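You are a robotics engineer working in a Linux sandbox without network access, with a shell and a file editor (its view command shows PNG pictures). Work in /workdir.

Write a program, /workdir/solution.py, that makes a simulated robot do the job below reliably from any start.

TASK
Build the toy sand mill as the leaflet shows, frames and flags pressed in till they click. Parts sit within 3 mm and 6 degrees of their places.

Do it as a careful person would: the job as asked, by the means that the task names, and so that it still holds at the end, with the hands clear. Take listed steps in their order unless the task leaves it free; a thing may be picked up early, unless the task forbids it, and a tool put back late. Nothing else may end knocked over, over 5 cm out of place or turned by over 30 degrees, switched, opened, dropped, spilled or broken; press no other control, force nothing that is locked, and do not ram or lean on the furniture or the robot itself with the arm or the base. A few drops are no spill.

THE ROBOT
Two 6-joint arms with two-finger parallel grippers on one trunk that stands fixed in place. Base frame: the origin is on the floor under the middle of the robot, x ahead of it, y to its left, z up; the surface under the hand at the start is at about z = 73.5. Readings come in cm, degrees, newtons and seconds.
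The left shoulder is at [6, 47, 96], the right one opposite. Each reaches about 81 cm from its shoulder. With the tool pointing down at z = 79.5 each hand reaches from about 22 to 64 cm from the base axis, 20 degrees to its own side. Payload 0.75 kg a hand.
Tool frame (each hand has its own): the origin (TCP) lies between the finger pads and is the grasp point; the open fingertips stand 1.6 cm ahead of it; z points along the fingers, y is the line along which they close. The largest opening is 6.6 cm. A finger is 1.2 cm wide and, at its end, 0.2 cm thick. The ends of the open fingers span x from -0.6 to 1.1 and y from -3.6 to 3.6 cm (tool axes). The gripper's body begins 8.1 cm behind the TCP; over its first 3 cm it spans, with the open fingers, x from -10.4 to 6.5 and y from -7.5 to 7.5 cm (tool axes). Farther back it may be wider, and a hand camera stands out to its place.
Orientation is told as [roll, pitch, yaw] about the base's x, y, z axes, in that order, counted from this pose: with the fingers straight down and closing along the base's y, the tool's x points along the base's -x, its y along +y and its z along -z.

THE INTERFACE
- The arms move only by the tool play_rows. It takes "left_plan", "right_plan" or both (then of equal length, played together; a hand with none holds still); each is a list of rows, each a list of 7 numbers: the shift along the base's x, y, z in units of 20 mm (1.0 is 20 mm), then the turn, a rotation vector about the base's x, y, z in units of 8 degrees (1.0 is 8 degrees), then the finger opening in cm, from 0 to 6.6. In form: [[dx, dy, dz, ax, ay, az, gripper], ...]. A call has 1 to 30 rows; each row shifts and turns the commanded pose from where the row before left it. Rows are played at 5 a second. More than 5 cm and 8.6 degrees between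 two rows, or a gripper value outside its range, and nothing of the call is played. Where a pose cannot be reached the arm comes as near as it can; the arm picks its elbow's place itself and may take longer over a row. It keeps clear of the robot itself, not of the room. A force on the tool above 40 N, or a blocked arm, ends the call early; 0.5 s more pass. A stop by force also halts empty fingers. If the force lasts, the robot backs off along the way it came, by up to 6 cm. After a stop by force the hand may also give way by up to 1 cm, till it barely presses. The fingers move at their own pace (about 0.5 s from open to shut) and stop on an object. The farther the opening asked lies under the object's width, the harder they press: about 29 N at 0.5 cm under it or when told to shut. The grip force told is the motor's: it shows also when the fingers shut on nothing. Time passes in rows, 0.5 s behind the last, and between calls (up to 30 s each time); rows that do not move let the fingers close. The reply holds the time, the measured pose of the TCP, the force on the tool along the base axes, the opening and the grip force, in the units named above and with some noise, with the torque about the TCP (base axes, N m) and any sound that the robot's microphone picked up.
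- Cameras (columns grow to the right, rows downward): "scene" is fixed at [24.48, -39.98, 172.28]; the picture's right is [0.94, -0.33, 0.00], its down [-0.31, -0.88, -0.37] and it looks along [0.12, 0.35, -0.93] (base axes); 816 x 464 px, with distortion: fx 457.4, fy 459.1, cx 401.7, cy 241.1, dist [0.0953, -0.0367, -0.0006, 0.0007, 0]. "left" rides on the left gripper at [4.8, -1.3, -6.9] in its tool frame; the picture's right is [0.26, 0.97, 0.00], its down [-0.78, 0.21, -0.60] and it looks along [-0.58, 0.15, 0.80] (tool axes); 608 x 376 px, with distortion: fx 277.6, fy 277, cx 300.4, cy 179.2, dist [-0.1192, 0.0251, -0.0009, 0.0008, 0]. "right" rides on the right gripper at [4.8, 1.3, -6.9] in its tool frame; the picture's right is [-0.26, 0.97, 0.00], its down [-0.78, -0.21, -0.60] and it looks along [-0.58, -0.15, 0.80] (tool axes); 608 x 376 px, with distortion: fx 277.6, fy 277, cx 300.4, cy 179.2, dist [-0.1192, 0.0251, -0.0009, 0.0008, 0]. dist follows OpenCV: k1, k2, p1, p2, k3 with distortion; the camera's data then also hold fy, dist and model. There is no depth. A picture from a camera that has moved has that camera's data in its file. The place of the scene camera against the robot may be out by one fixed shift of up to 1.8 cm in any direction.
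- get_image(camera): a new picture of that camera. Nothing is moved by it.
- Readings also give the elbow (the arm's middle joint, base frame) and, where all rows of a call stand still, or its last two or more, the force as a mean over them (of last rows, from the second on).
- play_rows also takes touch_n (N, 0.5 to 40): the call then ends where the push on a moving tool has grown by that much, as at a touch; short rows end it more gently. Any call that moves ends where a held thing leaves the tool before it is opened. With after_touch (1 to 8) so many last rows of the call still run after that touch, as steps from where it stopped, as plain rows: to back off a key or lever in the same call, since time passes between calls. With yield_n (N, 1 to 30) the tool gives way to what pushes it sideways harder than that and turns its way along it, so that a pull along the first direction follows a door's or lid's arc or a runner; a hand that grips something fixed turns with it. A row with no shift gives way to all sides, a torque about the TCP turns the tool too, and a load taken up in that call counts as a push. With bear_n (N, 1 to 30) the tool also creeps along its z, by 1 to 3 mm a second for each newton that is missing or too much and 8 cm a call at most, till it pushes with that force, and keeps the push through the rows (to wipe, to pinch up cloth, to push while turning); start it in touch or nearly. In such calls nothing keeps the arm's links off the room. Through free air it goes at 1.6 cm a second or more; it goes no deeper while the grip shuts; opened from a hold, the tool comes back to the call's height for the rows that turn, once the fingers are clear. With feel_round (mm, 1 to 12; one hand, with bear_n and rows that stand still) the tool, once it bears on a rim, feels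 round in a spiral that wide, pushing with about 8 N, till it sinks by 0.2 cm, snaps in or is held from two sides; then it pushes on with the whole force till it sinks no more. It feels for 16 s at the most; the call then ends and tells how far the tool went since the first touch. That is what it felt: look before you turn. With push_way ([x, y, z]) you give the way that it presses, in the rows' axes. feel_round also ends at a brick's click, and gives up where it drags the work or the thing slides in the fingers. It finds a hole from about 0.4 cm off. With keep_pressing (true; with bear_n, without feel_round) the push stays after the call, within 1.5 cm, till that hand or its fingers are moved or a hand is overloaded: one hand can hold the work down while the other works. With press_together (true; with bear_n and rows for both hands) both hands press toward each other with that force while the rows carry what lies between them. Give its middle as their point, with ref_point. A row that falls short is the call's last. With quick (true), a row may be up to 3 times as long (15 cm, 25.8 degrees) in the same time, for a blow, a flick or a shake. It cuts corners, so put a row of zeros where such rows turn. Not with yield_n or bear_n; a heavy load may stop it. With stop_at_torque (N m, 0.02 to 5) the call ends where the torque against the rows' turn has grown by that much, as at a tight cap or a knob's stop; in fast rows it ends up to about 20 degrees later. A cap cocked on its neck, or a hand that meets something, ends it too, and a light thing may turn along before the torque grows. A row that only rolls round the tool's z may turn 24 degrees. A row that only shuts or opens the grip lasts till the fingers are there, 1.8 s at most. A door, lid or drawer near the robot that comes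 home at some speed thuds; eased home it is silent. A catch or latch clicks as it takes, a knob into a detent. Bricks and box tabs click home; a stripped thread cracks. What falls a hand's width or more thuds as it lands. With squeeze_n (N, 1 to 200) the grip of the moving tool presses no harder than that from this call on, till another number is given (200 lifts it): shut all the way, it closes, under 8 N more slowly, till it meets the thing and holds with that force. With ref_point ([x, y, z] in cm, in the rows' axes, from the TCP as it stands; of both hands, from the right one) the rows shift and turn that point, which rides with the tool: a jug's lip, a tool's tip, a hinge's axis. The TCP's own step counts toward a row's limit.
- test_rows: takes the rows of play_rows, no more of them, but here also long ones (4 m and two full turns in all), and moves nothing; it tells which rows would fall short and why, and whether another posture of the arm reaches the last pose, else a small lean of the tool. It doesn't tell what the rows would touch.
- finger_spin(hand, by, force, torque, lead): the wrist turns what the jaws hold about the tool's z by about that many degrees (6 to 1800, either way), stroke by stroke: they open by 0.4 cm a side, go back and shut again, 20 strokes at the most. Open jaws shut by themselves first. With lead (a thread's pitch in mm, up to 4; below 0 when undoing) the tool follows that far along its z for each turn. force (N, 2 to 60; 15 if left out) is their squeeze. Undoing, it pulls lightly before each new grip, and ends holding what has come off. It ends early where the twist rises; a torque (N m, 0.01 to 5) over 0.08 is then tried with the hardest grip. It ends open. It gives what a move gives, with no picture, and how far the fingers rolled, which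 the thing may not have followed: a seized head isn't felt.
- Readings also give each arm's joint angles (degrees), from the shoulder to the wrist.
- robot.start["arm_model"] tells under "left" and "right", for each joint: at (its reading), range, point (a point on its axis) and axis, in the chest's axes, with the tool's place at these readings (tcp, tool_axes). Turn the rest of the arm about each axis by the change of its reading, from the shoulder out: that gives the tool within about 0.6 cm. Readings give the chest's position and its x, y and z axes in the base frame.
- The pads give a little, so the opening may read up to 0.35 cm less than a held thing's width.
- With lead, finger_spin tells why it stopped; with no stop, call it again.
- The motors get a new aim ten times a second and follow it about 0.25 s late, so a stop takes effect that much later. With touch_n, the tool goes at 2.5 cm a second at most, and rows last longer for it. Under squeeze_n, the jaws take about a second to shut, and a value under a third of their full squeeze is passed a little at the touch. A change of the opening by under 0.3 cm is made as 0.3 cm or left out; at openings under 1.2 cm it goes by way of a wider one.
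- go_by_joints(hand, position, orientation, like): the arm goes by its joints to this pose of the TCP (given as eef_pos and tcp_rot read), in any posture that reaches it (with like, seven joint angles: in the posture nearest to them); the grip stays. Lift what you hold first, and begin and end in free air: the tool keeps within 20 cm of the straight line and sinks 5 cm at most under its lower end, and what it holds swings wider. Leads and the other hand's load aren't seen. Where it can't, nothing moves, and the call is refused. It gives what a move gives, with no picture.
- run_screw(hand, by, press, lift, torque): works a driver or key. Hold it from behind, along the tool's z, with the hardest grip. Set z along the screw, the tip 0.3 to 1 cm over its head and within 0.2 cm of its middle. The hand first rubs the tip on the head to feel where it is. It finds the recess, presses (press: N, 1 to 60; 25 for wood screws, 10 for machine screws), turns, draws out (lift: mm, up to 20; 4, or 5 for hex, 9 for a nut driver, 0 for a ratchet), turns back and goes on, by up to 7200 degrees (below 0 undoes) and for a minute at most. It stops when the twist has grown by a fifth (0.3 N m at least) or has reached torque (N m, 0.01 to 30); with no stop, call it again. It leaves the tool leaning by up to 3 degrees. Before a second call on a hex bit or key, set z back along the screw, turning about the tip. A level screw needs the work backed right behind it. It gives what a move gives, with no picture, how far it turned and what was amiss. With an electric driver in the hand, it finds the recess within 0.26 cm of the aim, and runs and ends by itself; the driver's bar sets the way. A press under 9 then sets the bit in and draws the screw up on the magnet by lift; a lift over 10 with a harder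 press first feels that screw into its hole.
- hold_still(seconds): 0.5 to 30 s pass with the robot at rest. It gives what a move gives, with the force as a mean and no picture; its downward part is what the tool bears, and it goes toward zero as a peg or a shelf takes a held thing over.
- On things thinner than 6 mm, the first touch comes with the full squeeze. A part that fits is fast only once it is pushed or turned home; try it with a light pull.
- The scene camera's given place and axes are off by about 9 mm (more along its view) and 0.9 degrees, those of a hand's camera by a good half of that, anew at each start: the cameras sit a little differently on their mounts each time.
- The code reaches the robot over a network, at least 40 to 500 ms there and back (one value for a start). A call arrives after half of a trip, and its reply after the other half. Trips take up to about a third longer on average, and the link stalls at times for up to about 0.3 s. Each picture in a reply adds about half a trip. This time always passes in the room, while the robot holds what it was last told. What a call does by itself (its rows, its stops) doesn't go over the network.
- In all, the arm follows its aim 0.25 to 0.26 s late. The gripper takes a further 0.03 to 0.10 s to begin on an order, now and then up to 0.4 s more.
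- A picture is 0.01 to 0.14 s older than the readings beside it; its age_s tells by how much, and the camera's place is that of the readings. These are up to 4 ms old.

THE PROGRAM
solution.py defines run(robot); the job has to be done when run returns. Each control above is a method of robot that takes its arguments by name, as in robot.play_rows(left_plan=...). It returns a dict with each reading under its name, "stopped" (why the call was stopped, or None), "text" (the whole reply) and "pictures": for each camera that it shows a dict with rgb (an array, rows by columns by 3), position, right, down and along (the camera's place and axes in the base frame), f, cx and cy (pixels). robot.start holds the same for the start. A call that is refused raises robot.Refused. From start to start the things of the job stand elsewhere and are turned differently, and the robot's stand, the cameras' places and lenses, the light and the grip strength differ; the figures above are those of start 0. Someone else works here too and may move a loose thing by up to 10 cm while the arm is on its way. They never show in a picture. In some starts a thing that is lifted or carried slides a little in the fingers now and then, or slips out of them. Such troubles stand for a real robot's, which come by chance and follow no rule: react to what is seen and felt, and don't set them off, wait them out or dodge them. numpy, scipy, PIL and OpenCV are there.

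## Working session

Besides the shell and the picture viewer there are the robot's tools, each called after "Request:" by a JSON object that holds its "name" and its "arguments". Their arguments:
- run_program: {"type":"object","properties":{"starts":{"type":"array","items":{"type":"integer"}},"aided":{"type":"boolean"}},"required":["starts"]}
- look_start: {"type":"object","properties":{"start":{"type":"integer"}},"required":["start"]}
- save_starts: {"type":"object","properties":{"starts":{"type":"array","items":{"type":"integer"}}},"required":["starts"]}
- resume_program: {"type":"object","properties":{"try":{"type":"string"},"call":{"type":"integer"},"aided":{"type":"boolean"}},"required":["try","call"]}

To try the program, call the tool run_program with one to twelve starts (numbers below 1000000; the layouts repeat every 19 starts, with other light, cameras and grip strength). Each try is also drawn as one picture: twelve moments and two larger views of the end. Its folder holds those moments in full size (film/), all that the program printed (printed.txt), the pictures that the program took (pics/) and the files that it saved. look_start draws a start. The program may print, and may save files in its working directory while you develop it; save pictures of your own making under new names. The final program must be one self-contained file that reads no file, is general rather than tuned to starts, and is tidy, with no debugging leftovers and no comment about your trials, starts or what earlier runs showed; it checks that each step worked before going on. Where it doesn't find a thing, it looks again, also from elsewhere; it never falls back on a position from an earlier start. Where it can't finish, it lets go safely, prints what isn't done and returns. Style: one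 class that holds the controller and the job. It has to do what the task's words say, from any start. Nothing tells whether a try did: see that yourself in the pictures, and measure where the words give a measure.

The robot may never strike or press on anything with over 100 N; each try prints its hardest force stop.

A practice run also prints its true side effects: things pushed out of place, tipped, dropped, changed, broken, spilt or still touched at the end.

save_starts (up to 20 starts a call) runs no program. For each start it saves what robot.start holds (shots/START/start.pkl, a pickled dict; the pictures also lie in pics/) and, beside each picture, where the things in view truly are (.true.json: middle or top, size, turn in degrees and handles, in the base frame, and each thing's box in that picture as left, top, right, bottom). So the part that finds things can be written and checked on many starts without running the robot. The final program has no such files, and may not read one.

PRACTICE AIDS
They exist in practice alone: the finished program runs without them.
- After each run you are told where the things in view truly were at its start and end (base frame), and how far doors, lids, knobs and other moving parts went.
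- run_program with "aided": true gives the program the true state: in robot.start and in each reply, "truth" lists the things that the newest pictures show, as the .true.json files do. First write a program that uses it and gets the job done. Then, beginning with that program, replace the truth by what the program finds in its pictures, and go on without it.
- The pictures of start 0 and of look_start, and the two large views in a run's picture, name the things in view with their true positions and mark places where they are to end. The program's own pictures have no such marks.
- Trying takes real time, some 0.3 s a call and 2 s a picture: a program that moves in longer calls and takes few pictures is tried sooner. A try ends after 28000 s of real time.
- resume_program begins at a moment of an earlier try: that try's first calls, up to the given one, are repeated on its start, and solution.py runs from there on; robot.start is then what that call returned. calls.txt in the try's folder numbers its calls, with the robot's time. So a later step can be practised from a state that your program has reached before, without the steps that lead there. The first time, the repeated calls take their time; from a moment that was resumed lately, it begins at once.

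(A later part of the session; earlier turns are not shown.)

```bash
cd /workdir && cat src/a_geom.py src/b_kin.py src/c_mesh.py src/cc_hand.py
```

```text
"""Builds the toy sand mill with two arms, guided by the hand cameras.

Every part has a small mesh.  The meshes are fitted to the edges in the pictures, which tells
where a part lies against the fingers and where a held part hangs against the mill.
Lengths are in cm, angles in degrees, poses are 4 x 4 matrices.
"""
from contextlib import suppress
from copy import copy
from functools import lru_cache
from itertools import product
from types import SimpleNamespace

import cv2
import numpy as np
from scipy.optimize import least_squares
from scipy.spatial import cKDTree
from scipy.spatial.distance import cdist
from scipy.spatial.transform import Rotation

# ------------------------------------------------------------------------------------- poses

X, Y, Z = np.eye(3)
norm = np.linalg.norm


def unit(v):
    return v / np.maximum(norm(v, axis=-1, keepdims=True), 1e-12)


def turn(vector):
    """Rotation matrix of a rotation vector."""
    return cv2.Rodrigues(np.radians(np.asarray(vector, float)))[0]


def turn_of(matrix):
    """Rotation vector of a rotation matrix or of a pose."""
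    return Rotation.from_matrix(matrix[:3, :3]).as_rotvec(degrees=True)


def pose(position=(0, 0, 0), rotation=np.eye(3)):
    result = np.eye(4)
    result[:3, :3], result[:3, 3] = rotation, position
    return result


def inv(p):
    return pose(-p[:3, :3].T @ p[:3, 3], p[:3, :3].T)


def apply(p, points):
    return np.asarray(points, float) @ p[:3, :3].T + p[:3, 3]


def moved(p, shift=(0, 0, 0), vector=(0, 0, 0)):
    """The pose shifted, and turned about its own origin, both in the outer axes."""
    return pose(p[:3, 3] + shift, turn(vector) @ p[:3, :3])


def offset(start, end):
    """Shift and rotation vector that `moved` needs to take one pose to another."""
    return np.r_[end[:3, 3] - start[:3, 3], turn_of(end[:3, :3] @ start[:3, :3].T)]


def angle(a, b):
    return np.degrees(np.arccos(np.clip(unit(a) @ unit(b), -1, 1)))


def swing(a, b):
    """Rotation vector of the least turn that takes direction a to direction b."""
    return unit(np.cross(a, b)) * angle(a, b)


def heading(v):
    return np.degrees(np.arctan2(v[1], v[0]))


def wrap(degrees):
    return (degrees + 180) % 360 - 180


# -------------------------------------------------------------------------------------- arms

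SIDE = {"left": -1, "right": 1}
OTHER = {"left": "right", "right": "left"}
SHOULDER = {hand: np.array([6.0, -47.0 * side, 96.0]) for hand, side in SIDE.items()}
UPPER_ARM, FOREARM, HAND = np.array([5.955, 0.0, 30.0]), 30.0, 19.975
JOINT_LOW = np.array([-168.0, -55.0, 24.0, -168.0, 12.0, -168.0])
JOINT_HIGH = np.array([168.0, 67.0, 165.0, 168.0, 120.0, 168.0])
DOWN = np.diag([-1.0, 1.0, -1.0])
BULK = (0, 0, -HAND), (0, -6.3, -9.3), (0, 6.3, -9.3), (5.4, 0, -7.7), (-9.2, 0, -11.8)     # A hand's outmost points.


def chain(hand, q):
    """Tool pose at these joint angles, with a point on each joint's axis and the axes."""
    point, rotation = SHOULDER[hand], np.eye(3)
    points, axes = [], []
    roll = SIDE[hand] * Z
    links = (0 * Z, UPPER_ARM, FOREARM * Z, 0 * Z, 0 * Z, HAND * Z)
    for value, axis, link in zip(q, (roll, Y, Y, roll, Y, roll), links):
        points.append(point)
        axes.append(rotation @ axis)
        rotation = rotation @ turn(axis * value)
        point = point + rotation @ link
    return pose(point, rotation), np.array(points), np.array(axes)


def forward(hand, q):
    return chain(hand, q)[0]


def jacobian(hand, q, point):
    """Shift of a point that rides with the tool, and the tool's turn, per degree of each joint."""
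    _, points, axes = chain(hand, q)
    return np.vstack([np.radians(np.cross(axes, point - points)).T, axes.T])


def inverse(hand, tool):
    """Joint angles for a tool pose, elbow up and wrist bent down; None if it is too far off."""
    wrist = tool[:3, 3] - HAND * tool[:3, 2] - SHOULDER[hand]
    span, upper = norm(wrist), norm(UPPER_ARM)
    if not 10 < span < upper + FOREARM:
        return None
    crank = angle(UPPER_ARM, Z)
    lift = np.degrees(np.arccos((upper ** 2 + span ** 2 - FOREARM ** 2) / (2 * upper * span)))
    bend = np.degrees(np.arccos((span ** 2 - upper ** 2 - FOREARM ** 2) / (2 * upper * FOREARM)))
    waist, shoulder, elbow = heading(wrist), angle(wrist, Z) - lift - crank, bend + crank
    rest = (turn(Z * waist) @ turn(Y * (shoulder + elbow))).T @ tool[:3, :3]
    side = SIDE[hand]
    return np.array([side * waist, shoulder, elbow, side * heading(rest[:, 2]), angle(rest[:, 2], Z),
                     side * heading([-rest[2, 0], rest[2, 1]])])


def attitude(yaw, tilt=0.0):
    """The tool pointing down, then leaning so that its fingers point to the heading `yaw`."""
    return turn(Z * yaw) @ turn(-Y * tilt) @ DOWN


def posture(hand, tool):
    """Joint angles for a tool pose if the arm can take it with some room to spare, else None."""
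    q = inverse(hand, tool)
    off_the_body = norm(apply(tool, BULK)[:, :2], axis=1).min() > 20
    return q if q is not None and off_the_body and (JOINT_LOW < q).all() and (q < JOINT_HIGH).all() else None


def strain(q):
    """How awkward a posture is: a stretched elbow, a straight wrist, much roll."""
    if q is None:
        return np.inf
    return (max(50 - q[2], 0) / 16) ** 2 + (max(35 - q[4], 0) / 18) ** 2 + (q[3] / 110) ** 2 + (q[5] / 140) ** 4


def raised(hand, tool, height):
    """The tool pose swung up about the shoulder by about that height, which keeps it in reach."""
    wrist = tool[:3, 3] - HAND * tool[:3, 2] - SHOULDER[hand]
    return moved(tool, turn(unit(np.cross(wrist, Z)) * np.degrees(height / norm(wrist))) @ wrist - wrist)


def lag(q, way):
    """How far the soft joints stay from their command, by weight and by friction, after a move of this way."""
    upper, lower = np.sin(np.radians([q[1] + angle(UPPER_ARM, Z), q[1] + q[2]]))
    sag = np.array([0, upper + 0.5 * lower, 0.5 * lower, 0, 0, 0])
    friction = np.array([0.15, 0.1 + 0.48 * (upper + lower), 0.45, 0.3, 0.2, 0.2])
    return sag - friction * np.tanh(way / 0.15)


def joint_path(hand, stops, step):
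    """Joint angles through these stops, so close that the tool goes about `step` from one to the next."""
    path = []
    for a, b in zip(stops, stops[1:]):
        poses = [forward(hand, q) for q in np.linspace(a, b, 5)]
        shift, rotation = sum(norm(offset(*pair).reshape(2, 3), axis=1) for pair in zip(poses, poses[1:]))
        path += list(np.linspace(a, b, int(max(shift / step, rotation / 7.5)) + 2)[1:])
    return path


# ------------------------------------------------------------------------------------ meshes
# A face is a list of loops: its outline, counter-clockwise from outside, and then its holes.


def circle(radius, z, x=0.0, count=28):
    a = np.arange(count) * 2 * np.pi / count
    radius *= 1 + (np.pi / count) ** 2 / 4
    return np.c_[x + radius * np.cos(a), radius * np.sin(a), np.full(count, z)]


def rectangle(half_x, half_y, z, x=0.0, y=0.0):
    return np.array([[x + i * half_x, y + j * half_y, z] for i, j in ((1, 1), (-1, 1), (-1, -1), (1, -1))])


def rounded(half_x, half_y, radius, z):
    corners = rectangle(half_x - radius, half_y - radius, z)
    return np.array([corner + radius * np.array([np.cos(a), np.sin(a), 0])
                     for k, corner in enumerate(corners) for a in np.linspace(k, k + 1, 7) * np.pi / 2])


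def loft(rings, bottom=True, top=True):
    """Skin over a stack of rings.  Rings that go downward make the wall of a hole."""
    faces = [[np.array([a[i - 1], a[i], b[i], b[i - 1]])] for a, b in zip(rings, rings[1:]) for i in range(len(a))]
    return faces + [[rings[0][::-1]]] * bottom + [[rings[-1]]] * top


def lathe(profile, count=28):
    return loft([circle(radius, z, count=count) for radius, z in profile])


def block(low, high, through=(), blind=()):
    """A block between two rings, with holes that are given as rings from the top down."""
    faces = loft([low, high], False, False)
    faces.append([high] + [hole[0][::-1] for hole in (*through, *blind)])
    faces.append([low[::-1]] + [hole[-1] for hole in through])
    for hole in through:
        faces += loft(hole, False, False)
    for hole in blind:
        faces += loft(hole, False, True)
    return faces


def plate(outline, half):
    return loft([np.c_[outline, np.full(len(outline), z)] for z in (-half, half)])


def placed(faces, rotation):
    return [[loop @ rotation.T for loop in face] for face in faces]


def mesh(faces):
    """Signed triangles to test what is hidden, and edges with their two faces to find in pictures."""
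    normals, anchors, triangles, owners, edges = [], [], [], [], {}
    for index, face in enumerate(faces):
        normals.append(unit(np.cross(face[0], np.roll(face[0], -1, 0)).sum(0)))
        anchors.append(face[0][0])
        for loop in face:
            triangles += [(loop[0], a, b) for a, b in zip(loop[1:], loop[2:])]
            owners += [index] * (len(loop) - 2)
            keys = [tuple(point) for point in np.round(loop, 6)]
            for i in range(len(loop)):
                edges.setdefault(frozenset((keys[i - 1], keys[i])), [loop[i - 1], loop[i], index, index])[3] = index
    normals, triangles = np.array(normals), np.array(triangles)
    start, end, first, second = (np.array(column) for column in zip(*edges.values()))
    low, high = triangles.min((0, 1)), triangles.max((0, 1))
    return SimpleNamespace(
        corners=np.vstack([face[0] for face in faces]), cuts=np.cumsum([0] + [len(face[0]) for face in faces]),
        normals=normals, anchors=np.array(anchors), triangles=triangles, owners=np.array(owners),
        start=start, end=end, first=first, second=second, low=low, high=high, middle=(low + high) / 2,
        sharp=(normals[first] * normals[second]).sum(1) < 0.8,
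        convex=(np.cross(normals[first], normals[second]) * (end - start)).sum(1) > 0)


def cloud_of(faces, spacing=0.3):
    """Points all over the faces, to keep the hands clear of them."""
    points = []
    for outline, *_ in faces:
        for a, b in zip(outline, np.roll(outline, -1, 0)):
            points.append(np.linspace(a, b, int(norm(b - a) / spacing) + 2))
        first = unit(outline[1] - outline[0])
        axes = np.array([first, np.cross(unit(np.cross(outline, np.roll(outline, -1, 0)).sum(0)), first)])
        flat = ((outline - outline[0]) @ axes.T).astype(np.float32)
        grid = np.stack(np.meshgrid(*map(np.arange, flat.min(0), flat.max(0), (spacing, spacing))), -1).reshape(-1, 2)
        inside = np.array([cv2.pointPolygonTest(flat, point, False) > 0 for point in grid.tolist()], bool)
        points.append(outline[0] + grid[inside] @ axes)
    return thinned(np.vstack(points), 0.8 * spacing)


def thinned(points, spacing):
    return points[np.unique(np.round(points / spacing), axis=0, return_index=True)[1]]


# ------------------------------------------------------------------------------------- hands

FINGERTIP, WIDEST = 1.6, 6.6


def finger_ring(back, side, width):
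    """Cross-section of a finger, this far back from its tip."""
    low, high = max(-0.17 - 0.353 * back, -2.1), min(0.83 + 0.196 * back, 2.0)
    inner, thickness = width / 2 + min(0.095 * back, 0.5), min(0.15 + 0.35 * back, 2.8)
    return rectangle((high - low) / 2, thickness / 2, FINGERTIP - back, (low + high) / 2, side * (inner + thickness / 2))


@lru_cache(maxsize=None)
def fingertips(width):
    return np.vstack([finger_ring(0, side, width) for side in (-1, 1)])


def finger_faces(width, backs):
    return [face for side in (-1, 1) for face in loft([finger_ring(back, side, width) for back in backs])]


@lru_cache(maxsize=None)
def hand_balls(hand, width):
    """Balls that fill the hand, in the tool's axes: rows of x, y, z, radius and the room it needs."""
    balls = [(5.4, 1.45 * SIDE[hand], -7.7, 1.5), (-4, 0, -13, 1.6), (0, 0, -13, 3.3), (0, 0, -17, 3.3)]
    balls += [(x, y, -9.3, 1.3) for x in (-1.8, 0, 1.8) for y in np.linspace(-6.3, 6.3, 7)]
    balls += [(x, y, z, 1.6) for x, z in ((-9.2, -11.8), (-7, -13)) for y in (-1, 1)]
    for side in (-1, 1):
        for back in (0.08, 0.35, 0.7, 1.1, 1.6, 2.2, 2.9, 3.7, 4.7, 5.9, 7.2, 8.5):
            ring = finger_ring(back, side, width)
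            low, high, middle = ring.min(0), ring.max(0), ring.mean(0)
            radius = (high[1] - low[1]) / 2
            balls += [(x, *middle[1:], radius) for x in np.linspace(low[0] + radius, high[0] - radius, 3)]
    balls = np.array(balls)
    return np.c_[balls, 0.2 + 0.05 * (FINGERTIP - balls[:, 2])]


def arm_balls(hand, q, width, load=None):
    """The same in the base frame, with the forearm and with points of a held part."""
    tool, joints, _ = chain(hand, q)
    balls = hand_balls(hand, round(width, 1))
    if load is not None:
        balls = np.vstack([balls, np.c_[load, np.full((len(load), 2), 0.2)]])
    forearm = np.c_[np.linspace(joints[3], joints[2], 6), np.full(6, 3.5), np.full(6, 1.2)]
    return np.vstack([np.c_[apply(tool, balls[:, :3]), balls[:, 3:]], forearm])


def gap_between(a, b):
    return (cdist(a[:, :3], b[:, :3]) - a[:, 3:4] - b[:, 3]).min()
```

```bash
cd /workdir && cat src/d_parts.py
```

```text
# ------------------------------------------------------------------------------------- parts

Z_TO_X = np.array([[0.0, 0, 1], [1, 0, 0], [0, 1, 0]])
SPAN = 4.2      # Distance of the frames and of the flags from the middle of the mill.
PEG = 1.76      # Distance of a frame's pegs from its middle.
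TABLE = 73.5
BOARD, BOARD_HALF = 0.9, (14, 11.5)     # The two boards on which the parts are laid out.
# Holes on the boards in which parts can stand.
FRAME_STANDS = [(9, y, 2.1) for y in (-8.7, -2.9, 2.9, 8.7)]
FLAG_STANDS = (10, -SPAN, 2.1), (10, SPAN, 2.1)
FUNNEL_STAND = -8.5, -7, 2.3


def clutter(balls):
    """How deep a hand is in the far corners and the back of the table, where the tubs and the leaflet stand."""
    x, y, z, radius = balls[balls[:, 3] > 1, :4].T
    tubs = np.min([x - 52.5, np.abs(y + 3) - 38, TABLE + 9 - z], 0)
    leaflet = np.minimum(x - 60 - 0.6 * (z - TABLE), TABLE + 28 - z)
    return (np.maximum(tubs, leaflet) + radius).max()


def box(half_x, half_y, low, high, x=0.0, y=0.0, holes=()):
    return block(rectangle(half_x, half_y, low, x, y), rectangle(half_x, half_y, high, x, y), blind=holes)


def slot_hole(half_x, half_y, top, bottom, x=0.0, y=0.0):
    return [rectangle(half_x, half_y, z, x, y) for z in (top, bottom)]


def round_hole(radius, top, bottom, x=0.0, y=0.0, count=14):
    return [circle(radius, z, x, count) + y * Y for z in (top, bottom)]


def basin_faces():
    profile = (0.5, 0), (0.1, 0.25), (0, 1.3), (0.22, 1.3), (0.42, 0.65), (0.57, 0.46), (0.82, 0.4)
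    faces = loft([rounded(8.5 - inset, 6 - inset, 2 - inset, z) for inset, z in profile])
    for x in (-SPAN, SPAN):
        faces += box(1.1, 2.59, 0.4, 1.6, x, holes=[slot_hole(0.53, 1.04, 1.6, 0.55, x)])
    return faces + lathe([(2.19, 0.4), (2.19, 0.9), (2.1, 0.9), (2.1, 0.401)])


def frame_faces(height, slot):
    half = [(2.2, 0), (2.2, height), (0.78, height), (0.38, height - 0.6), (0.38, slot)]
    faces = placed(plate(np.array(half + [(-y, z) for y, z in half[::-1]]), 0.395), Z_TO_X)
    for y in (-PEG, PEG):
        faces += loft([rectangle(size, size, height + z, 0, y) for size, z in ((0.35, 0), (0.35, 0.7), (0.22, 0.9))])
    return faces + loft([rectangle(size, size + 0.5, z) for size, z in ((0.26, -0.9), (0.39, -0.73), (0.39, 0))])


def deck_faces(sockets):
    holes = [slot_hole(0.53, 0.53, 1.2, 0, x, y) for x in (-SPAN, SPAN) for y in (-PEG, PEG)]
    return block(rectangle(5.6, 2.6, 0), rectangle(5.6, 2.6, 1.2), holes + [round_hole(1.05, 1.2, 0, count=20)], sockets)


def wheel_faces(radius):
    faces = lathe([(0.3, -4.9), (0.3, -3.6), (0.65, -3.6), (0.65, 3.6), (0.3, 3.6), (0.3, 4.9)], 14)
    for z in (-1.3, 1.15):
        faces += lathe([(radius, z), (radius, z + 0.15)])
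    return placed(faces, Z_TO_X)


def funnel_faces():
    return lathe([(0.76, -1.1), (0.85, -0.9), (0.85, 0), (1.4, 0), (1.4, 0.4), (0.87, 0.4), (2.9, 2.7), (2.9, 4.0),
                  (2.65, 4.0), (2.65, 2.8), (0.62, 0.5)])


def sieve_faces():
    faces = lathe([(2.37, -0.8), (2.5, 0), (2.9, 0), (2.9, 0.3), (2.18, 0.3), (2.15, -0.7)])
    return faces + lathe([(0.6, -0.7), (0.6, 1.82), (0.52, 1.9)], 16)


def flag_faces():
    faces = lathe([(0.22, -0.9), (0.3, -0.75), (0.3, 0), (0.63, 0), (0.63, 0.4), (0.3, 0.4), (0.3, 7.6)], 14)
    return faces + placed(plate(np.array([(0.3, 5.45), (2.62, 6.4), (0.3, 7.35)]), 0.05), turn(90 * X))


def frame_board_faces():
    faces = box(*BOARD_HALF, 0, BOARD)
    for x, y, z in FRAME_STANDS:
        faces += box(2.5, 1.2, BOARD, z, x, y, [slot_hole(1.04, 0.53, z, 1.05, x, y)])
    return faces


def wheel_board_faces():
    x, y, z = FUNNEL_STAND
    faces = box(*BOARD_HALF, 0, BOARD) + box(2, 2, BOARD, z, x, y, [round_hole(1.05, z, 1, x, y)])
    faces += box(1.2, 6.5, BOARD, 2.1, 10, 0, [round_hole(0.44, z, 1, x, y) for x, y, z in FLAG_STANDS])
    for x, top in ((-9.5, 5.1), (0, 4.4)):
        for y in (4.8 - SPAN, 4.8 + SPAN):
            faces += box(1.2, 0.4, BOARD, top, x, y)
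    return faces


def grip(point, yaw, tilt, depth, width, cost=0.0, skew=0.0):
    """A way to hold a part: the pads close on `point`, which lies `depth` behind the fingertips.

    With no yaw they close along the part's y, and a tilt lowers the hand's camera.  `before` is the
    same for the open fingers.  These may come askew about the part's y, and turn it as they close.
    """
    tool = pose(point, attitude(yaw, tilt)) @ pose((-0.3, 0, depth - FINGERTIP))
    cost += min((tilt / 35) ** 2, 3)
    before = SimpleNamespace(tool=pose(point, turn(skew * Y)) @ inv(pose(point)) @ tool,
                             width=width + abs(skew) / 30, cost=cost + abs(skew) / 6)
    return SimpleNamespace(tool=tool, width=width, cost=cost, before=before)


def kind(name, colour, faces, grips=(), entry=0.9, foot=-0.9, axis=None, flips=True, rests=(), core=None, clicks=False):
    """What there is to know of one kind of part.

    entry: how far it sinks into its place.  foot: height of what enters first.
    axis: about which it is round.  flips: whether half a turn about its z leaves it the same.
    rests: rotation vectors of the ways it can lie other than upright.  core: a mesh that hides.
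    """
    spins = [np.eye(3)] if axis is None else [turn(axis * spin) for spin in range(0, 360, 15)]
    twins = spins + [spin @ turn(180 * Z) for spin in spins if flips and axis is not Z]
    return SimpleNamespace(
        name=name, colour=colour, mesh=mesh(faces), cloud=cloud_of(faces), core=core and mesh(core), grips=grips,
        entry=entry, foot=foot * Z, axis=axis, flips=flips, twins=[pose(rotation=twin) for twin in twins],
        rests=[0 * Z, *rests], clicks=clicks)


def frame_kind(colour, height, slot):
    grips = [grip((height - 1.3) * Z, 0, tilt, 1.0, 4.4) for tilt in range(-45, 46, 5)]
    grips += [grip((height - 2.0) * Z, 0, tilt, 0.1, 4.4) for tilt in (-60, -50, 50, 60)]
    return kind(colour + " frame", colour, frame_faces(height, slot), grips, rests=[90 * Y, 90 * X], clicks=True)


def deck_kind(colour, sockets):
    grips = [grip((x, 0, 0.75), 0, tilt, 0.45, 5.2, abs(x)) for tilt in range(-40, 41, 5) for x in (0, -1.5, 1.5)]
    return kind(colour + " deck", colour, deck_faces(sockets), grips, foot=0, rests=[180 * X, 90 * X])


def wheel_kind(colour, radius, entry):
    grips = [grip((radius / 2 + 0.5) * Z, 90, 0, radius / 2 - 0.55, 2.6)]
    core = placed(lathe([(radius - 0.1, -1.15), (radius - 0.1, 1.15)]), Z_TO_X)
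    return kind(colour + " wheel", colour, wheel_faces(radius), grips, entry, 0, X, rests=[12 * radius * Y], core=core)


def flag_grips():
    """Grips on the pole: from all round for a flag that stands, steeper ones if it lies, askew if it lies far off."""
    ways = [*product((2.2, 3.4), range(0, 360, 15), (35, 45, 55), [0]),
            *product((1.6, 3.0, 4.4), (90, 270), (40, 50, 60, 75, 90, 105, 120), [0]),
            *product([3.0], (90, 270), (45, 60, 120, 135), (-28, 28))]
    return [grip(height * Z, yaw, sign * tilt, 0.25, 0.6, height / 3, skew)
            for height, yaw, tilt, skew in ways for sign in (-1, 1)]


TILTS = range(-40, 41, 10)
KINDS = {each.name: each for each in (
    kind("frame board", "wood", frame_board_faces(), flips=False),
    kind("wheel board", "wood", wheel_board_faces(), flips=False),
    kind("basin", "blue", basin_faces(), entry=1.0, foot=0, grips=[
        grip((SPAN, 0, 1.2), yaw, tilt, 0.45, width, width / 10)
        for yaw, width in ((0, 5.2), (180, 5.2), (90, 2.2), (-90, 2.2)) for tilt in TILTS]),
    kind("cup", "pink", lathe([(1.78, 0), (2.1, 1.8), (1.86, 1.8), (1.62, 0.32)]), entry=0.5, foot=0, axis=Z,
         rests=[180 * X, 80 * X], grips=[grip(1.6 * Z, 0, tilt, 0.7, 4.2) for tilt in TILTS]),
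    frame_kind("red", 8.0, 3.9),
    frame_kind("orange", 5.8, 2.6),
    deck_kind("green", [slot_hole(0.53, 1.04, 1.2, 0.2, x) for x in (-SPAN, SPAN)]),
    deck_kind("white", [round_hole(0.44, 1.2, 0.2, x) for x in (-SPAN, SPAN)]),
    wheel_kind("yellow", 3.0, 5.0),
    wheel_kind("purple", 2.3, 4.2),
    kind("funnel", "red", funnel_faces(), entry=1.1, foot=-1.1, axis=Z, rests=[60 * X, 90 * X, 180 * X],
         grips=[grip(3.35 * Z, 0, tilt, 0.7, 5.8) for tilt in range(-100, 101, 10)]),
    kind("sieve", "yellow", sieve_faces(), entry=0.8, foot=-0.8, axis=Z, rests=[145 * X],
         grips=[grip(1.3 * Z, 0, tilt, 0.6, 1.2) for tilt in TILTS]),
    kind("flag", "green", flag_faces(), flag_grips(), flips=False, rests=[92 * X, -92 * X], clicks=True),
)}

# The leaflet's steps: each part, its height over the basin's bottom, and what it sits on.
# The basin's label is at its -y, and the pennants point to its +x.
LEAFLET = (("cup", 0.4, "basin"), ("red frame", 1.6, "basin"), ("yellow wheel", 5.8, "red frame"),
           ("green deck", 9.6, "red frame"), ("orange frame", 10.8, "green deck"), ("purple wheel", 13.7, "orange frame"),
           ("white deck", 16.6, "orange frame"), ("flag", 17.8, "white deck"), ("funnel", 17.8, "white deck"),
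           ("sieve", 21.8, "funnel"))


def levelled(its_kind, place):
    """The pose of a round part, spun so that one of its cross axes is level."""
    if its_kind.axis is None:
        return place
    axis = place[:3, :3] @ its_kind.axis
    level = unit(np.cross(Z, axis) if abs(axis[2]) < 0.99 else np.cross(axis, X))
    columns = (np.cross(level, axis), level, axis) if its_kind.axis is Z else (axis, level, np.cross(axis, level))
    return pose(place[:3, 3], np.array(columns).T)


def nearest_twin(its_kind, place, wanted):
    """Of the poses that look the same as this one, that which is turned most like the wanted one."""
    twin = max((place @ twin for twin in its_kind.twins), key=lambda each: np.trace(each[:3, :3].T @ wanted[:3, :3]))
    if its_kind.axis is None:
        return twin
    return pose(place[:3, 3], turn(swing(wanted[:3, :3] @ its_kind.axis, twin[:3, :3] @ its_kind.axis)) @ wanted[:3, :3])


def misfit(its_kind, place, wanted):
    """How far, in cm and degrees, the middle of a part is from where it is wanted."""
    twin, middle = nearest_twin(its_kind, place, wanted), pose(its_kind.mesh.middle)
    return norm(offset(twin @ middle, wanted @ middle).reshape(2, 3), axis=1)


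def thing(its_kind, its_pose, base=None):
    """A part or a board.  If it rides on a base, the basin or a hand, its pose is in the base's axes."""
    return SimpleNamespace(kind=its_kind, pose=its_pose, base=base, seat=None, lost=False, stiffness=None, hand=None)


def carrier_of(part, view=None):
    """Pose of what the part rides on, now or at the time of a view."""
    if part.base is None:
        return np.eye(4)
    return view.tools[part.base.hand] if view and part.base.hand else part.base.pose


def place_of(part, view=None):
    return carrier_of(part, view) @ part.pose


def middle_of(part):
    return apply(place_of(part), part.kind.mesh.middle)


def off_board(board, points):
    """How far each point lies outside a board's edge."""
    return (np.abs(apply(inv(board.pose), points)[:, :2]) - BOARD_HALF).max(1)


def attach(part, base):
    place = place_of(part)
    part.base = base
    part.pose = inv(carrier_of(part)) @ place
```

```bash
cd /workdir && cat src/e_vision.py src/f_search.py
```

```text
# ------------------------------------------------------------------------------------ vision

# Hue, its tolerance and the least saturation of each plastic, after white balance.
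HUES = {"pink": (333, 14, 0.22), "red": (358, 11, 0.40), "orange": (19, 6.5, 0.55), "yellow": (48, 8.5, 0.52),
        "blue": (219, 14, 0.38), "purple": (272, 22, 0.28), "wood": (31, 11, 0.22)}
# The same for glossy faces, which take on some of the colour of what they mirror.
GLEAMS = {"pink": (330, 45, 0.2), "red": (346, 24, 0.3), "orange": (26, 16, 0.62), "yellow": (55, 13, 0.42),
          "purple": (282, 38, 0.2)}
ALIKE = {"pink": ("pink", "red"), "red": ("pink", "red")}
PLASTICS = "pink", "red", "orange", "yellow", "green", "blue", "purple"


def soft(value, width):
    return np.clip(0.5 + value / width, 0, 1)


def white_of(rgb):
    """Colour of the brightest neutral surfaces in a picture."""
    pixels = cv2.blur(rgb, (3, 3))[::2, ::2].reshape(-1, 3).astype(np.float32)
    pixels = pixels[pixels.min(1) > 0.72 * pixels.max(1)]
    pixels = pixels[pixels.max(1) < 253]
    return np.median(pixels[pixels[:, 0] >= np.percentile(pixels[:, 0], 88)], 0)


def make_view(picture, white, camera_pose):
    """A white-balanced picture with its lens and its pose.  Large black areas are hands, and blocked."""
    image = picture["rgb"].astype(np.float32) / white.astype(np.float32)
    view = SimpleNamespace(
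        image=image, hsv=cv2.cvtColor(cv2.GaussianBlur(image, (0, 0), 0.7), cv2.COLOR_RGB2HSV), masks={},
        pose=camera_pose, stiffness=None, tools={}, size=np.array(image.shape[1::-1]),
        focal=np.array([picture["f"], picture.get("fy", picture["f"])]),
        centre=np.array([picture["cx"], picture["cy"]]), lens=np.array(picture.get("dist", np.zeros(5)), float))
    black = (colour_mask(view, "black") > 0.5) & (view.hsv[..., 1] < 0.45)
    view.blocked = cv2.dilate(cv2.erode(black.astype(np.float32), np.ones((7, 7))), np.ones((9, 9)))
    return view


def block_fingers(view, tool, width):
    """Marks the pixels that a hand's fingers cover."""
    for side in (-1, 1):
        rings = [apply(inv(view.pose) @ tool, finger_ring(back, side, width)) for back in range(8)]
        for pair in zip(rings, rings[1:]):
            if np.vstack(pair)[:, 2].min() > 1:
                hull = cv2.convexHull(np.round(project(view, np.vstack(pair))).astype(np.int32))
                cv2.fillConvexPoly(view.blocked, hull, 1)
                cv2.polylines(view.blocked, [hull], True, 1, 3)


def hue_mask(view, middle, tolerance, least):
    hue, saturation, value = cv2.split(view.hsv)
    return (soft(tolerance - np.abs(wrap(hue - middle)), 3) * soft(saturation - least, 0.12)
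            * soft(saturation * value - 0.08, 0.04))


def colour_mask(view, colour, pure=False):
    """How much each pixel looks like this colour, from 0 to 1.  That of white goes with the brightness."""
    if (colour, pure) not in view.masks:
        _, saturation, value = cv2.split(view.hsv)
        if colour == "black":
            mask = soft(0.38 - value, 0.08) * soft(0.10 - saturation * value, 0.03)
        elif colour == "white":
            mask = soft(0.22 - saturation, 0.1) * np.maximum(value - 0.3, 0) / 0.6
        elif colour == "green":
            red, green, blue = cv2.split(cv2.GaussianBlur(view.image, (0, 0), 0.7) + 0.02)
            mask = (soft(0.76 - (red + blue) / 2 / green, 0.2) * soft(green / red - 0.97, 0.1)
                    * soft(green / blue - 1.15, 0.1))
        else:
            mask = hue_mask(view, *HUES[colour])
            if colour in GLEAMS and not pure:
                mask = np.maximum(mask, hue_mask(view, *GLEAMS[colour]))
        view.masks[colour, pure] = mask.astype(np.float32)
    return view.masks[colour, pure]


def project(view, points):
    """Pixels of points that are given in the camera's own axes."""
    xy = np.clip(points[..., :2] / np.maximum(points[..., 2:], 0.1), -3, 3)
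    x, y = xy[..., 0], xy[..., 1]
    k1, k2, p1, p2, k3 = view.lens
    r2 = x * x + y * y
    gain = np.maximum(1 + r2 * (k1 + r2 * (k2 + r2 * k3)), 0.6)
    bent = np.stack([x * gain + 2 * p1 * x * y + p2 * (r2 + 2 * x * x),
                     y * gain + 2 * p2 * x * y + p1 * (r2 + 2 * y * y)], -1)
    return bent * view.focal + view.centre


def pixels_of(view, points):
    return project(view, apply(inv(view.pose), points))


def sample(image, pixels):
    """Values of an image at an array of pixels that has two or three axes."""
    grid = np.ascontiguousarray(pixels if pixels.ndim == 3 else pixels[None], np.float32)
    if not grid.size:
        return np.zeros(pixels.shape[:-1] + image.shape[2:], np.float32)
    values = cv2.remap(image, grid, None, cv2.INTER_LINEAR, borderMode=cv2.BORDER_REPLICATE)
    return values if pixels.ndim == 3 else values[0]


def in_picture(view, pixels, margin=4):
    return ((pixels > margin) & (pixels < view.size - 1 - margin)).all(-1)


def screen_of(shape, relative):
    """The faces of a mesh that are turned to the camera, made ready for `behind`."""
    front = ((inv(relative)[:3, 3] - shape.anchors) * shape.normals).sum(1) > 0
    corners = apply(relative, shape.triangles[front[shape.owners]])
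    sides = np.cross(np.roll(corners, -1, 1), np.roll(corners, -2, 1))
    volume = (sides[:, 0] * corners[:, 0]).sum(1)
    keep = np.abs(volume) > 1e-6
    flat = (corners[..., :2] / np.maximum(corners[..., 2:], 0.1)).reshape(-1, 2)
    return SimpleNamespace(
        front=front, low=flat.min(0, initial=9), high=flat.max(0, initial=-9),
        signs=-np.sign(volume[keep]).astype(np.float32),
        sides=(sides[keep] / volume[keep, None, None]).transpose(1, 0, 2).astype(np.float32))


def behind(screen, points):
    """Which of these points, in the camera's axes, the screen hides."""
    flat = points[:, :2] / np.maximum(points[:, 2:], 0.1)
    near = np.flatnonzero(((flat > screen.low) & (flat < screen.high)).all(1))
    hidden = np.zeros(len(points), bool)
    a, b, c = screen.sides @ points[near].T.astype(np.float32)
    hidden[near] = screen.signs @ ((a > 0) & (b > 0) & (c > 0) & (a + b + c > 1.003)) > 0.5
    return hidden


def visible_edges(view, parts, spacing=4.0):
    """For each part, points on the edges that the camera sees, in the part's own axes."""
    relatives = [inv(view.pose) @ place_of(part, view) for part in parts]
    screens = [screen_of(part.kind.mesh, relative) for part, relative in zip(parts, relatives)]
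    cores = [screen_of(part.kind.core, relative) for part, relative in zip(parts, relatives) if part.kind.core]
    found = []
    for part, relative, screen in zip(parts, relatives, screens):
        shape = part.kind.mesh
        first, second = screen.front[shape.first], screen.front[shape.second]
        edges = np.flatnonzero((first != second) & shape.convex | first & second & shape.sharp)
        start = np.where(first[edges, None], shape.start[edges], shape.end[edges])
        run = np.where(first[edges, None], shape.end[edges], shape.start[edges]) - start
        ends = project(view, apply(relative, np.array([start, start + run])))
        length = np.minimum(norm(ends[1] - ends[0], axis=1), 600) + 1e-9
        total = np.cumsum(length)
        marks = np.arange(spacing / 2, length.sum() - 1e-6, spacing)
        index = np.searchsorted(total, marks)
        points = start[index] + run[index] * (1 - (total[index] - marks) / length[index])[:, None]
        along, rim = unit(run[index]), (first != second)[edges][index]
        seen = apply(relative, points)
        pixels = project(view, seen)
        keep = np.flatnonzero((seen[:, 2] > 2) & in_picture(view, pixels) & (sample(view.blocked, pixels) < 0.5))
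        for other in screens + cores:
            keep = keep[~behind(other, seen[keep])]
        points, along, rim, seen = points[keep], along[keep], rim[keep], seen[keep]
        beside = 30 * (seen + unit(np.cross(seen, along @ relative[:3, :3].T)) * seen[:, 2:] * 2.5 / view.focal[0])
        outline = rim.copy()
        for other, cover in zip(parts, screens):
            if other.kind.colour in ALIKE.get(part.kind.colour, (part.kind.colour,)):
                outline[outline] = ~behind(cover, beside[outline])
        if part.kind.core:
            outline[outline] = ~behind(screen_of(part.kind.core, relative), beside[outline])
        found.append(SimpleNamespace(part=part, points=points, along=along, rim=rim, outline=outline))
    return found


def edge_pixels(view, part, points, along):
    """Pixels of edge points and the edges' outward normals in the picture."""
    relative = inv(view.pose) @ place_of(part, view)
    pixels = project(view, apply(relative, points))
    tangent = unit(project(view, apply(relative, points + 0.01 * along)) - pixels)
    return pixels, np.c_[-tangent[:, 1], tangent[:, 0]]


def best_peak(response, steps, reach):
    """Place and height of each row's best local maximum, nearer ones preferred."""
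    left, middle, right = response[:, :-2], response[:, 1:-1], response[:, 2:]
    steps = steps[1:-1]
    merit = np.where((middle >= left) & (middle > right), middle, 0) * np.exp(-0.7 * (steps / reach) ** 2)
    rows, best = np.arange(len(merit)), merit.argmax(1)
    a, b, c = left[rows, best], middle[rows, best], right[rows, best]
    fraction = np.clip(0.5 * (a - c) / np.minimum(a - 2 * b + c, -1e-9), -0.5, 0.5)
    return steps[best] + fraction * (steps[1] - steps[0]), np.where(merit[rows, best] > 0, b, 0)


def colour_steps(view, colour, pixels, normals, reach):
    """Distance along each normal to where the part's colour ends, with a weight."""
    steps = np.arange(-reach - 3.0, reach + 4.0)
    line = pixels[:, None] + normals[:, None] * steps[:, None]
    mask = sample(colour_mask(view, colour), line)
    beyond = np.maximum(mask, sample(view.blocked, line))
    response = 0.6 * (mask[:, 1:-3] - beyond[:, 3:-1]) + 0.4 * (mask[:, :-4] - beyond[:, 4:])
    distance, height = best_peak(response, steps[2:-2], reach)
    return distance, soft(height - 0.4, 0.4)


def sharp_steps(view, colour, pixels, normals, rim, reach):
    """Distance along each normal to the nearest clear edge on the part's colour, with a weight."""
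    steps = np.arange(-reach - 1.0, reach + 1.1, 0.5)
    line = pixels[:, None] + normals[:, None] * steps[:, None]
    tangents = np.c_[normals[:, 1], -normals[:, 0]][:, None]
    colours = sum(sample(view.image, line + k * tangents) for k in (-1.2, 0, 1.2)) / 3
    colours = cv2.GaussianBlur(colours, (5, 1), 0.9, borderType=cv2.BORDER_REPLICATE)
    distance, height = best_peak(norm(colours[:, 2:] - colours[:, :-2], axis=2), steps[1:-1], reach)
    mask = colour_mask(view, colour)
    inner, outer = (pixels + normals * (distance[:, None] + k) for k in (-2.0, 2.0))
    belongs = np.maximum(sample(mask, inner), sample(mask, outer) * ~rim)
    return distance, soft(belongs - 0.35, 0.4) * soft(height - 0.055, 0.07) * np.where(rim, 1.0, 0.6)


def loosen(each, shift, rotation, prior=None):
    """Frees a view or a part for the next fit, with these spreads, each one number or three."""
    each.prior = each.pose if prior is None else prior
    each.stiffness = np.diag(1 / np.r_[np.broadcast_to(shift, 3), np.broadcast_to(rotation, 3)] ** 2)


def measure(view, edges, reach):
    """Where the picture shows the edges of one part, as pixels with normals and weights."""
    part = edges.part
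    coarse = reach > 4
    pick = edges.outline if coarse and part.kind.colour != "white" else np.ones(len(edges.points), bool)
    points = edges.points[pick]
    if not len(points):
        return None
    pixels, normals = edge_pixels(view, part, points, edges.along[pick])
    if coarse and part.kind.colour != "white":
        distance, weight = colour_steps(view, part.kind.colour, pixels, normals, reach)
    else:
        distance, weight = sharp_steps(view, part.kind.colour, pixels, normals, edges.rim[pick], reach)
    return SimpleNamespace(view=view, part=part, points=points, normals=normals, weight=weight, error=distance,
                           outline=edges.outline[pick], target=pixels + normals * distance[:, None])


def adjust(free, matches, scale):
    """One robust Gauss-Newton step for the free poses.  Returns their information matrix."""
    slot = {id(each): slice(6 * k, 6 * k + 6) for k, each in enumerate(free)}
    matrix, vector = np.zeros((6 * len(free), 6 * len(free))), np.zeros(6 * len(free))
    for each in free:
        matrix[slot[id(each)], slot[id(each)]] = each.stiffness
        vector[slot[id(each)]] = each.stiffness @ offset(each.pose, each.prior)
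    for match in matches:
        view, part = match.view, match.part
        world = apply(place_of(part, view), match.points)
        pixels = pixels_of(view, world[None] + np.vstack([0 * Z, 0.01 * np.eye(3)])[:, None])
        slope = ((pixels[1:] - pixels[0]) * match.normals).sum(2).T / 0.01
        match.error = ((match.target - pixels[0]) * match.normals).sum(1)
        weight = match.weight / (1 + (match.error / scale) ** 2) ** 2 / scale ** 2
        blocks = []
        for each, outer, sign in ((part, carrier_of(part, view), 1), (part.base, pose(), 1), (view, pose(), -1)):
            if id(each) in slot:
                lever = np.radians(np.cross(world - (outer @ each.pose)[:3, 3], slope))
                blocks.append((slot[id(each)], sign * np.c_[slope @ outer[:3, :3], lever @ outer[:3, :3]]))
        for rows, a in blocks:
            vector[rows] += a.T @ (weight * match.error)
            for columns, b in blocks:
                matrix[rows, columns] += a.T @ (weight[:, None] * b)
    step = np.linalg.solve(matrix, vector)
    for each in free:
        each.pose = moved(each.pose, *step[slot[id(each)]].reshape(2, 3))
    return matrix


def fit(views, parts, reaches=(12, 7, 4, 2.5, 2), spacing=4.0):
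    """Moves the loosened views and parts till the meshes' edges lie on those in the pictures.

    Leaves in each view and part `support`, the count of its outline points that were found, `score`,
    their share, and `detail`, a like measure for the inner edges.  The loosened ones also get
    `spread`, the covariance of their pose.
    """
    free = [each for each in (*views, *parts) if each.stiffness is not None]
    for reach in reaches:
        matches = [measure(view, edges, reach) for view in views for edges in visible_edges(view, parts, spacing)]
        matches = [match for match in matches if match]
        for factor in (1.0, 0.7, 0.55):
            matrix = adjust(free, matches, reach * factor)
    spread = np.linalg.inv(matrix)
    for k, each in enumerate(free):
        each.spread, each.stiffness = spread[6 * k:6 * k + 6, 6 * k:6 * k + 6], None
    for each in (*views, *parts):
        own = [match for match in matches if match.view is each or match.part is each]
        found = np.concatenate([[]] + [(m.weight > 0.3) & (np.abs(m.error) < 1.2) for m in own])
        outline = np.concatenate([[]] + [m.outline for m in own])
        each.support = found @ outline
        each.score, each.detail = np.array([each.support, (found - 0.3) @ (1 - outline)]) / max(outline.sum(), 8)


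def best_shift(view, edge_sets, reach):
    """The shift in pixels that lays the outlines best on their colours, and how well (up to 1)."""
    steps = np.arange(-reach, reach + 1, 2.0)
    shifts = np.stack(np.meshgrid(steps, steps), -1).reshape(-1, 1, 2)
    merit, count = np.zeros(len(shifts)), 0
    for edges in edge_sets:
        pick = edges.outline
        pixels, normals = edge_pixels(view, edges.part, edges.points[pick], edges.along[pick])
        mask = colour_mask(view, edges.part.kind.colour)
        merit += (sample(mask, shifts + pixels - 3 * normals) - sample(mask, shifts + pixels + 3 * normals)).sum(1)
        count += len(pixels)
    merit *= 1 - 0.15 * (norm(shifts[:, 0], axis=1) / max(reach, 1)) ** 2
    return shifts[merit.argmax(), 0], merit.max() / max(count, 15)


# ------------------------------------------------------------------------------------ search
# Parts are looked for in a plan of the table: columns go along x, rows along y.

CELL, PLAN_LEVEL, PLAN_CORNER, PLAN_SIZE = 0.2, TABLE + 1.2, np.array([10.0, -70.0]), (360, 680)
TABLE_TOP = np.array([[18.0, -64.0], [69.0, 58.0]])     # Where a part can lie within the arms' reach.


def cells_of(view, points):
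    """Where in the plan the camera sees these points."""
    rays = points - view.pose[:3, 3]
    flat = view.pose[:2, 3] + rays[:, :2] * (PLAN_LEVEL - view.pose[2, 3]) / np.minimum(rays[:, 2:], -1)
    return (flat - PLAN_CORNER) / CELL


def silhouette(view, shape, place, flatten, canvas):
    """Draws a mesh filled on the canvas; `flatten` takes its points there."""
    corners = np.round(16 * flatten(apply(place, shape.corners))).astype(np.int32)
    for face in np.flatnonzero(((apply(inv(place), view.pose[:3, 3]) - shape.anchors) * shape.normals).sum(1) > 0):
        cv2.fillPoly(canvas, [corners[shape.cuts[face]:shape.cuts[face + 1]]], 1, shift=4)
    return canvas


def cover(view, parts):
    """The pixels that these parts take."""
    canvas = np.zeros_like(view.blocked)
    for part in parts:
        if apply(inv(view.pose), middle_of(part))[2] > 3:
            silhouette(view, part.kind.mesh, place_of(part, view), lambda points: pixels_of(view, points), canvas)
    return canvas


def evidence(view, colour, others, level, pure=False):
    """The pixels that show a colour to this level, and those in which nothing else is in the way."""
    in_the_way = [other for other in others if other.kind.colour not in ("wood", "blue")]
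    hidden = np.maximum(view.blocked, cv2.dilate(cover(view, in_the_way), np.ones((5, 5))))
    if colour in ("wood", "blue"):
        hidden = np.max([hidden] + [colour_mask(view, plastic, True) for plastic in PLASTICS], 0)
    mask = soft(colour_mask(view, colour, pure) - level, 0.1)
    alike = cover(view, [other for other in others if other.kind.colour in ALIKE.get(colour, (colour,))])
    mask *= 1 - np.maximum(view.blocked, cv2.dilate(alike, np.ones((5, 5))))
    return mask, np.maximum(1 - hidden, mask)


def overlap(view, part, others):
    """How well a part's silhouette agrees with its colour in a view, and the share of it that is in sight."""
    shape, level = cover(view, [part]), 0.5
    if part.kind.colour == "white" and shape.any():
        level = max(0.8 * float(np.percentile(colour_mask(view, "white")[shape > 0], 60)), level)
    mask, free = evidence(view, part.kind.colour, others, level)
    both, around = (shape * mask).sum(), (cv2.dilate(shape, np.ones((11, 11))) * mask).sum()
    inside = in_picture(view, pixels_of(view, apply(place_of(part, view), part.kind.cloud[::5])), 0).mean()
    return both / ((shape * free).sum() + around - both + 1), inside * (shape * free).sum() / (shape.sum() + 1)


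def resting_poses(its_kind, step):
    """Ways in which a part may lie on the table at x = y = 0, each with the number of its rest."""
    for number, rest in enumerate(its_kind.rests):
        level = norm(rest) % 180 == 0
        yaws = range(0, 180 if level and its_kind.flips else 360, 360 if level and its_kind.axis is Z else step)
        for yaw in range(-24, 25, 6) if its_kind.colour == "wood" else yaws:
            rotation = turn(yaw * Z) @ turn(rest)
            yield number, pose((TABLE - (its_kind.mesh.corners @ rotation[2]).min()) * Z, rotation)


def patches(view, its_kind, others, region):
    """Patches of a kind's colour, each as the plan of the colour, the plan of what is in sight, and its cell.

    White is common in the room, so it is tried at many levels, and only patches with a hole count.
    """
    grid = np.stack(np.meshgrid(*(np.arange(2, size, 5) for size in PLAN_SIZE)), -1) * CELL + PLAN_CORNER
    pixels = pixels_of(view, np.dstack([grid, np.full(grid.shape[:2], PLAN_LEVEL)]))
    pixels = cv2.resize(pixels.astype(np.float32), PLAN_SIZE)
    size = np.prod(np.sort(its_kind.mesh.high - its_kind.mesh.low)[1:]) / CELL ** 2
    white = its_kind.colour == "white"
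    least, most = (0.4 * size, 1.8 * size) if white else (0.08 * size, 4 * size)
    for level in np.arange(0.6, 1.4, 0.13).tolist() if white else (0.5,):
        mask, free = (cv2.remap(image, pixels, None, cv2.INTER_LINEAR)
                      for image in evidence(view, its_kind.colour, others, level, True))
        _, labels, stats, middles = cv2.connectedComponentsWithStats((mask > 0.5).astype(np.uint8))
        areas = stats[:, cv2.CC_STAT_AREA]
        for label in np.flatnonzero((least < areas) & (areas < most)):
            spot = np.r_[middles[label] * CELL + PLAN_CORNER, PLAN_LEVEL]
            if (spot[:2] < region[0]).any() or (spot[:2] > region[1]).any() or angle(view.pose[:3, 3] - spot, Z) > 50:
                continue
            if white:
                contours = cv2.findContours((labels == label).astype(np.uint8), cv2.RETR_LIST, cv2.CHAIN_APPROX_SIMPLE)[0]
                if not any(1 < cv2.contourArea(contour) * CELL ** 2 < 7 for contour in contours):
                    continue
            yield mask, free, middles[label].round()


def guesses(view, its_kind, others, region):
    """Poses at which a part of this kind would explain a patch of its colour."""
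    shape, half = its_kind.mesh, 22
    cells = max(0.68 * norm(shape.high - shape.low) / CELL / half, 1)     # Of the plan, to one of the template.
    for mask, free, cell in patches(view, its_kind, others, region):
        spot = np.r_[cell * CELL + PLAN_CORNER, PLAN_LEVEL]
        window = np.c_[cells * np.eye(2), cell - 1.5 * half * cells]
        colour, sight = (cv2.warpAffine(image, window, (3 * half + 1,) * 2, flags=cv2.WARP_INVERSE_MAP | cv2.INTER_LINEAR)
                         for image in (mask, free))
        for rest, place in resting_poses(its_kind, 12):
            centre, ray = apply(place, shape.middle), view.pose[:3, 3] - spot
            place = moved(place, spot + ray * (centre[2] + 0.7 - spot[2]) / ray[2] - centre)
            form = silhouette(view, shape, place, lambda points: 3 * ((cells_of(view, points) - cell) / cells + half) + 1,
                              np.zeros((6 * half + 3,) * 2, np.float32))
            form = cv2.resize(form, (2 * half + 1,) * 2, interpolation=cv2.INTER_AREA)
            both, seen, around = (cv2.matchTemplate(image, template, cv2.TM_CCORR) for image, template in (
                (colour, form), (sight, form), (colour, cv2.dilate(form, np.ones((7, 7))))))
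            _, merit, _, where = cv2.minMaxLoc(both / (0.8 * seen + 0.2 * form.sum() + around - both))
            place = moved(place, np.r_[(np.array(where) - half / 2) * cells * CELL, 0])
            yield SimpleNamespace(merit=merit, pose=place, rest=rest, view=view)


def refine(part, views, others, reaches=(10, 6, 4, 3, 2)):
    """Fits a part that lies still to several views, as the last of them has it, and rates the fit."""
    views = [copy(view) for view in views]
    for view in views[:-1]:
        loosen(view, 0.12, 0.35)
    loosen(part, 1.0, 10)
    fit(views, [part], reaches, 2.5 if part.kind.grips else 5.0)
    agreement, in_sight = np.array([overlap(view, part, others) for view in views]).T
    part.merit = part.score * (agreement @ in_sight) / max(in_sight.sum(), 0.8)
    part.last_score = views[-1].score


def fit_held(part, view):
    """Finds how a part sits in the fingers.  It can slide, roll, and swing about the line along which they close."""
    pads, starts, finds = pose(0.7 * FINGERTIP * Z), [part.pose], []
    for by in (-18, 18, -36, 36):
        starts += [pads @ pose(rotation=turn(by * Y)) @ inv(pads) @ part.pose, part.pose @ pose(rotation=turn(by * Z))]
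    for start in starts:
        find = thing(part.kind, start, part.base)
        loosen(find, (0.4, 0.15, 0.4), 8)
        fit([view], [find], (24, 16, 10, 6, 4, 3, 2))
        find.merit = (0.3 + find.score) * overlap(view, find, [])[0] - 0.01 * len(finds)
        finds.append(find)
        if find.score > 0.6 and find.merit > 0.6:
            break
    part.pose = max(finds, key=lambda each: each.merit).pose


def search(views, its_kind, others, region=TABLE_TOP):
    """The best find of a part of this kind in these views, or None."""
    tried, finds = [], []
    options = [guess for view in views for guess in guesses(view, its_kind, others, region)]
    options.sort(key=lambda guess: -guess.merit)
    for guess in options:
        if guess.merit < max(0.35, options[0].merit - 0.25):
            break
        rivals = [misfit(its_kind, guess.pose, other.pose) for other in tried if other.rest == guess.rest]
        if len(rivals) > 2 or any(shift < 1.5 and rotation < 20 for shift, rotation in rivals):
            continue
        tried.append(guess)
        part = thing(its_kind, guess.pose)
        refine(part, [guess.view], others, (24, 16) * (its_kind.colour in ("wood", "blue")) + (10, 6, 4, 3, 2))
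        sights = sorted(((overlap(view, part, others)[1], k) for k, view in enumerate(views) if view is not guess.view))
        more = [views[k] for in_sight, k in sights[-3:] if in_sight > 0.5]
        if more:
            refine(part, more + [guess.view], others)
        finds.append(part)
    return max(finds, key=likelihood, default=None)


def likelihood(find):
    """For choosing between finds: inner edges count, and so do lying low and standing upright."""
    bottom = apply(find.pose, find.kind.mesh.corners)[:, 2].min() - TABLE
    afloat = np.clip(max(bottom - 2.0, -0.4 - bottom), 0, 1.5)
    return find.merit * (1 + 0.7 * find.detail / max(find.score, 0.3)) * (1 + 0.1 * (find.pose[2, 2] > 0.9) - 0.2 * afloat)


def convincing(find):
    return find is not None and find.merit > 0.33 and find.detail > 0
```

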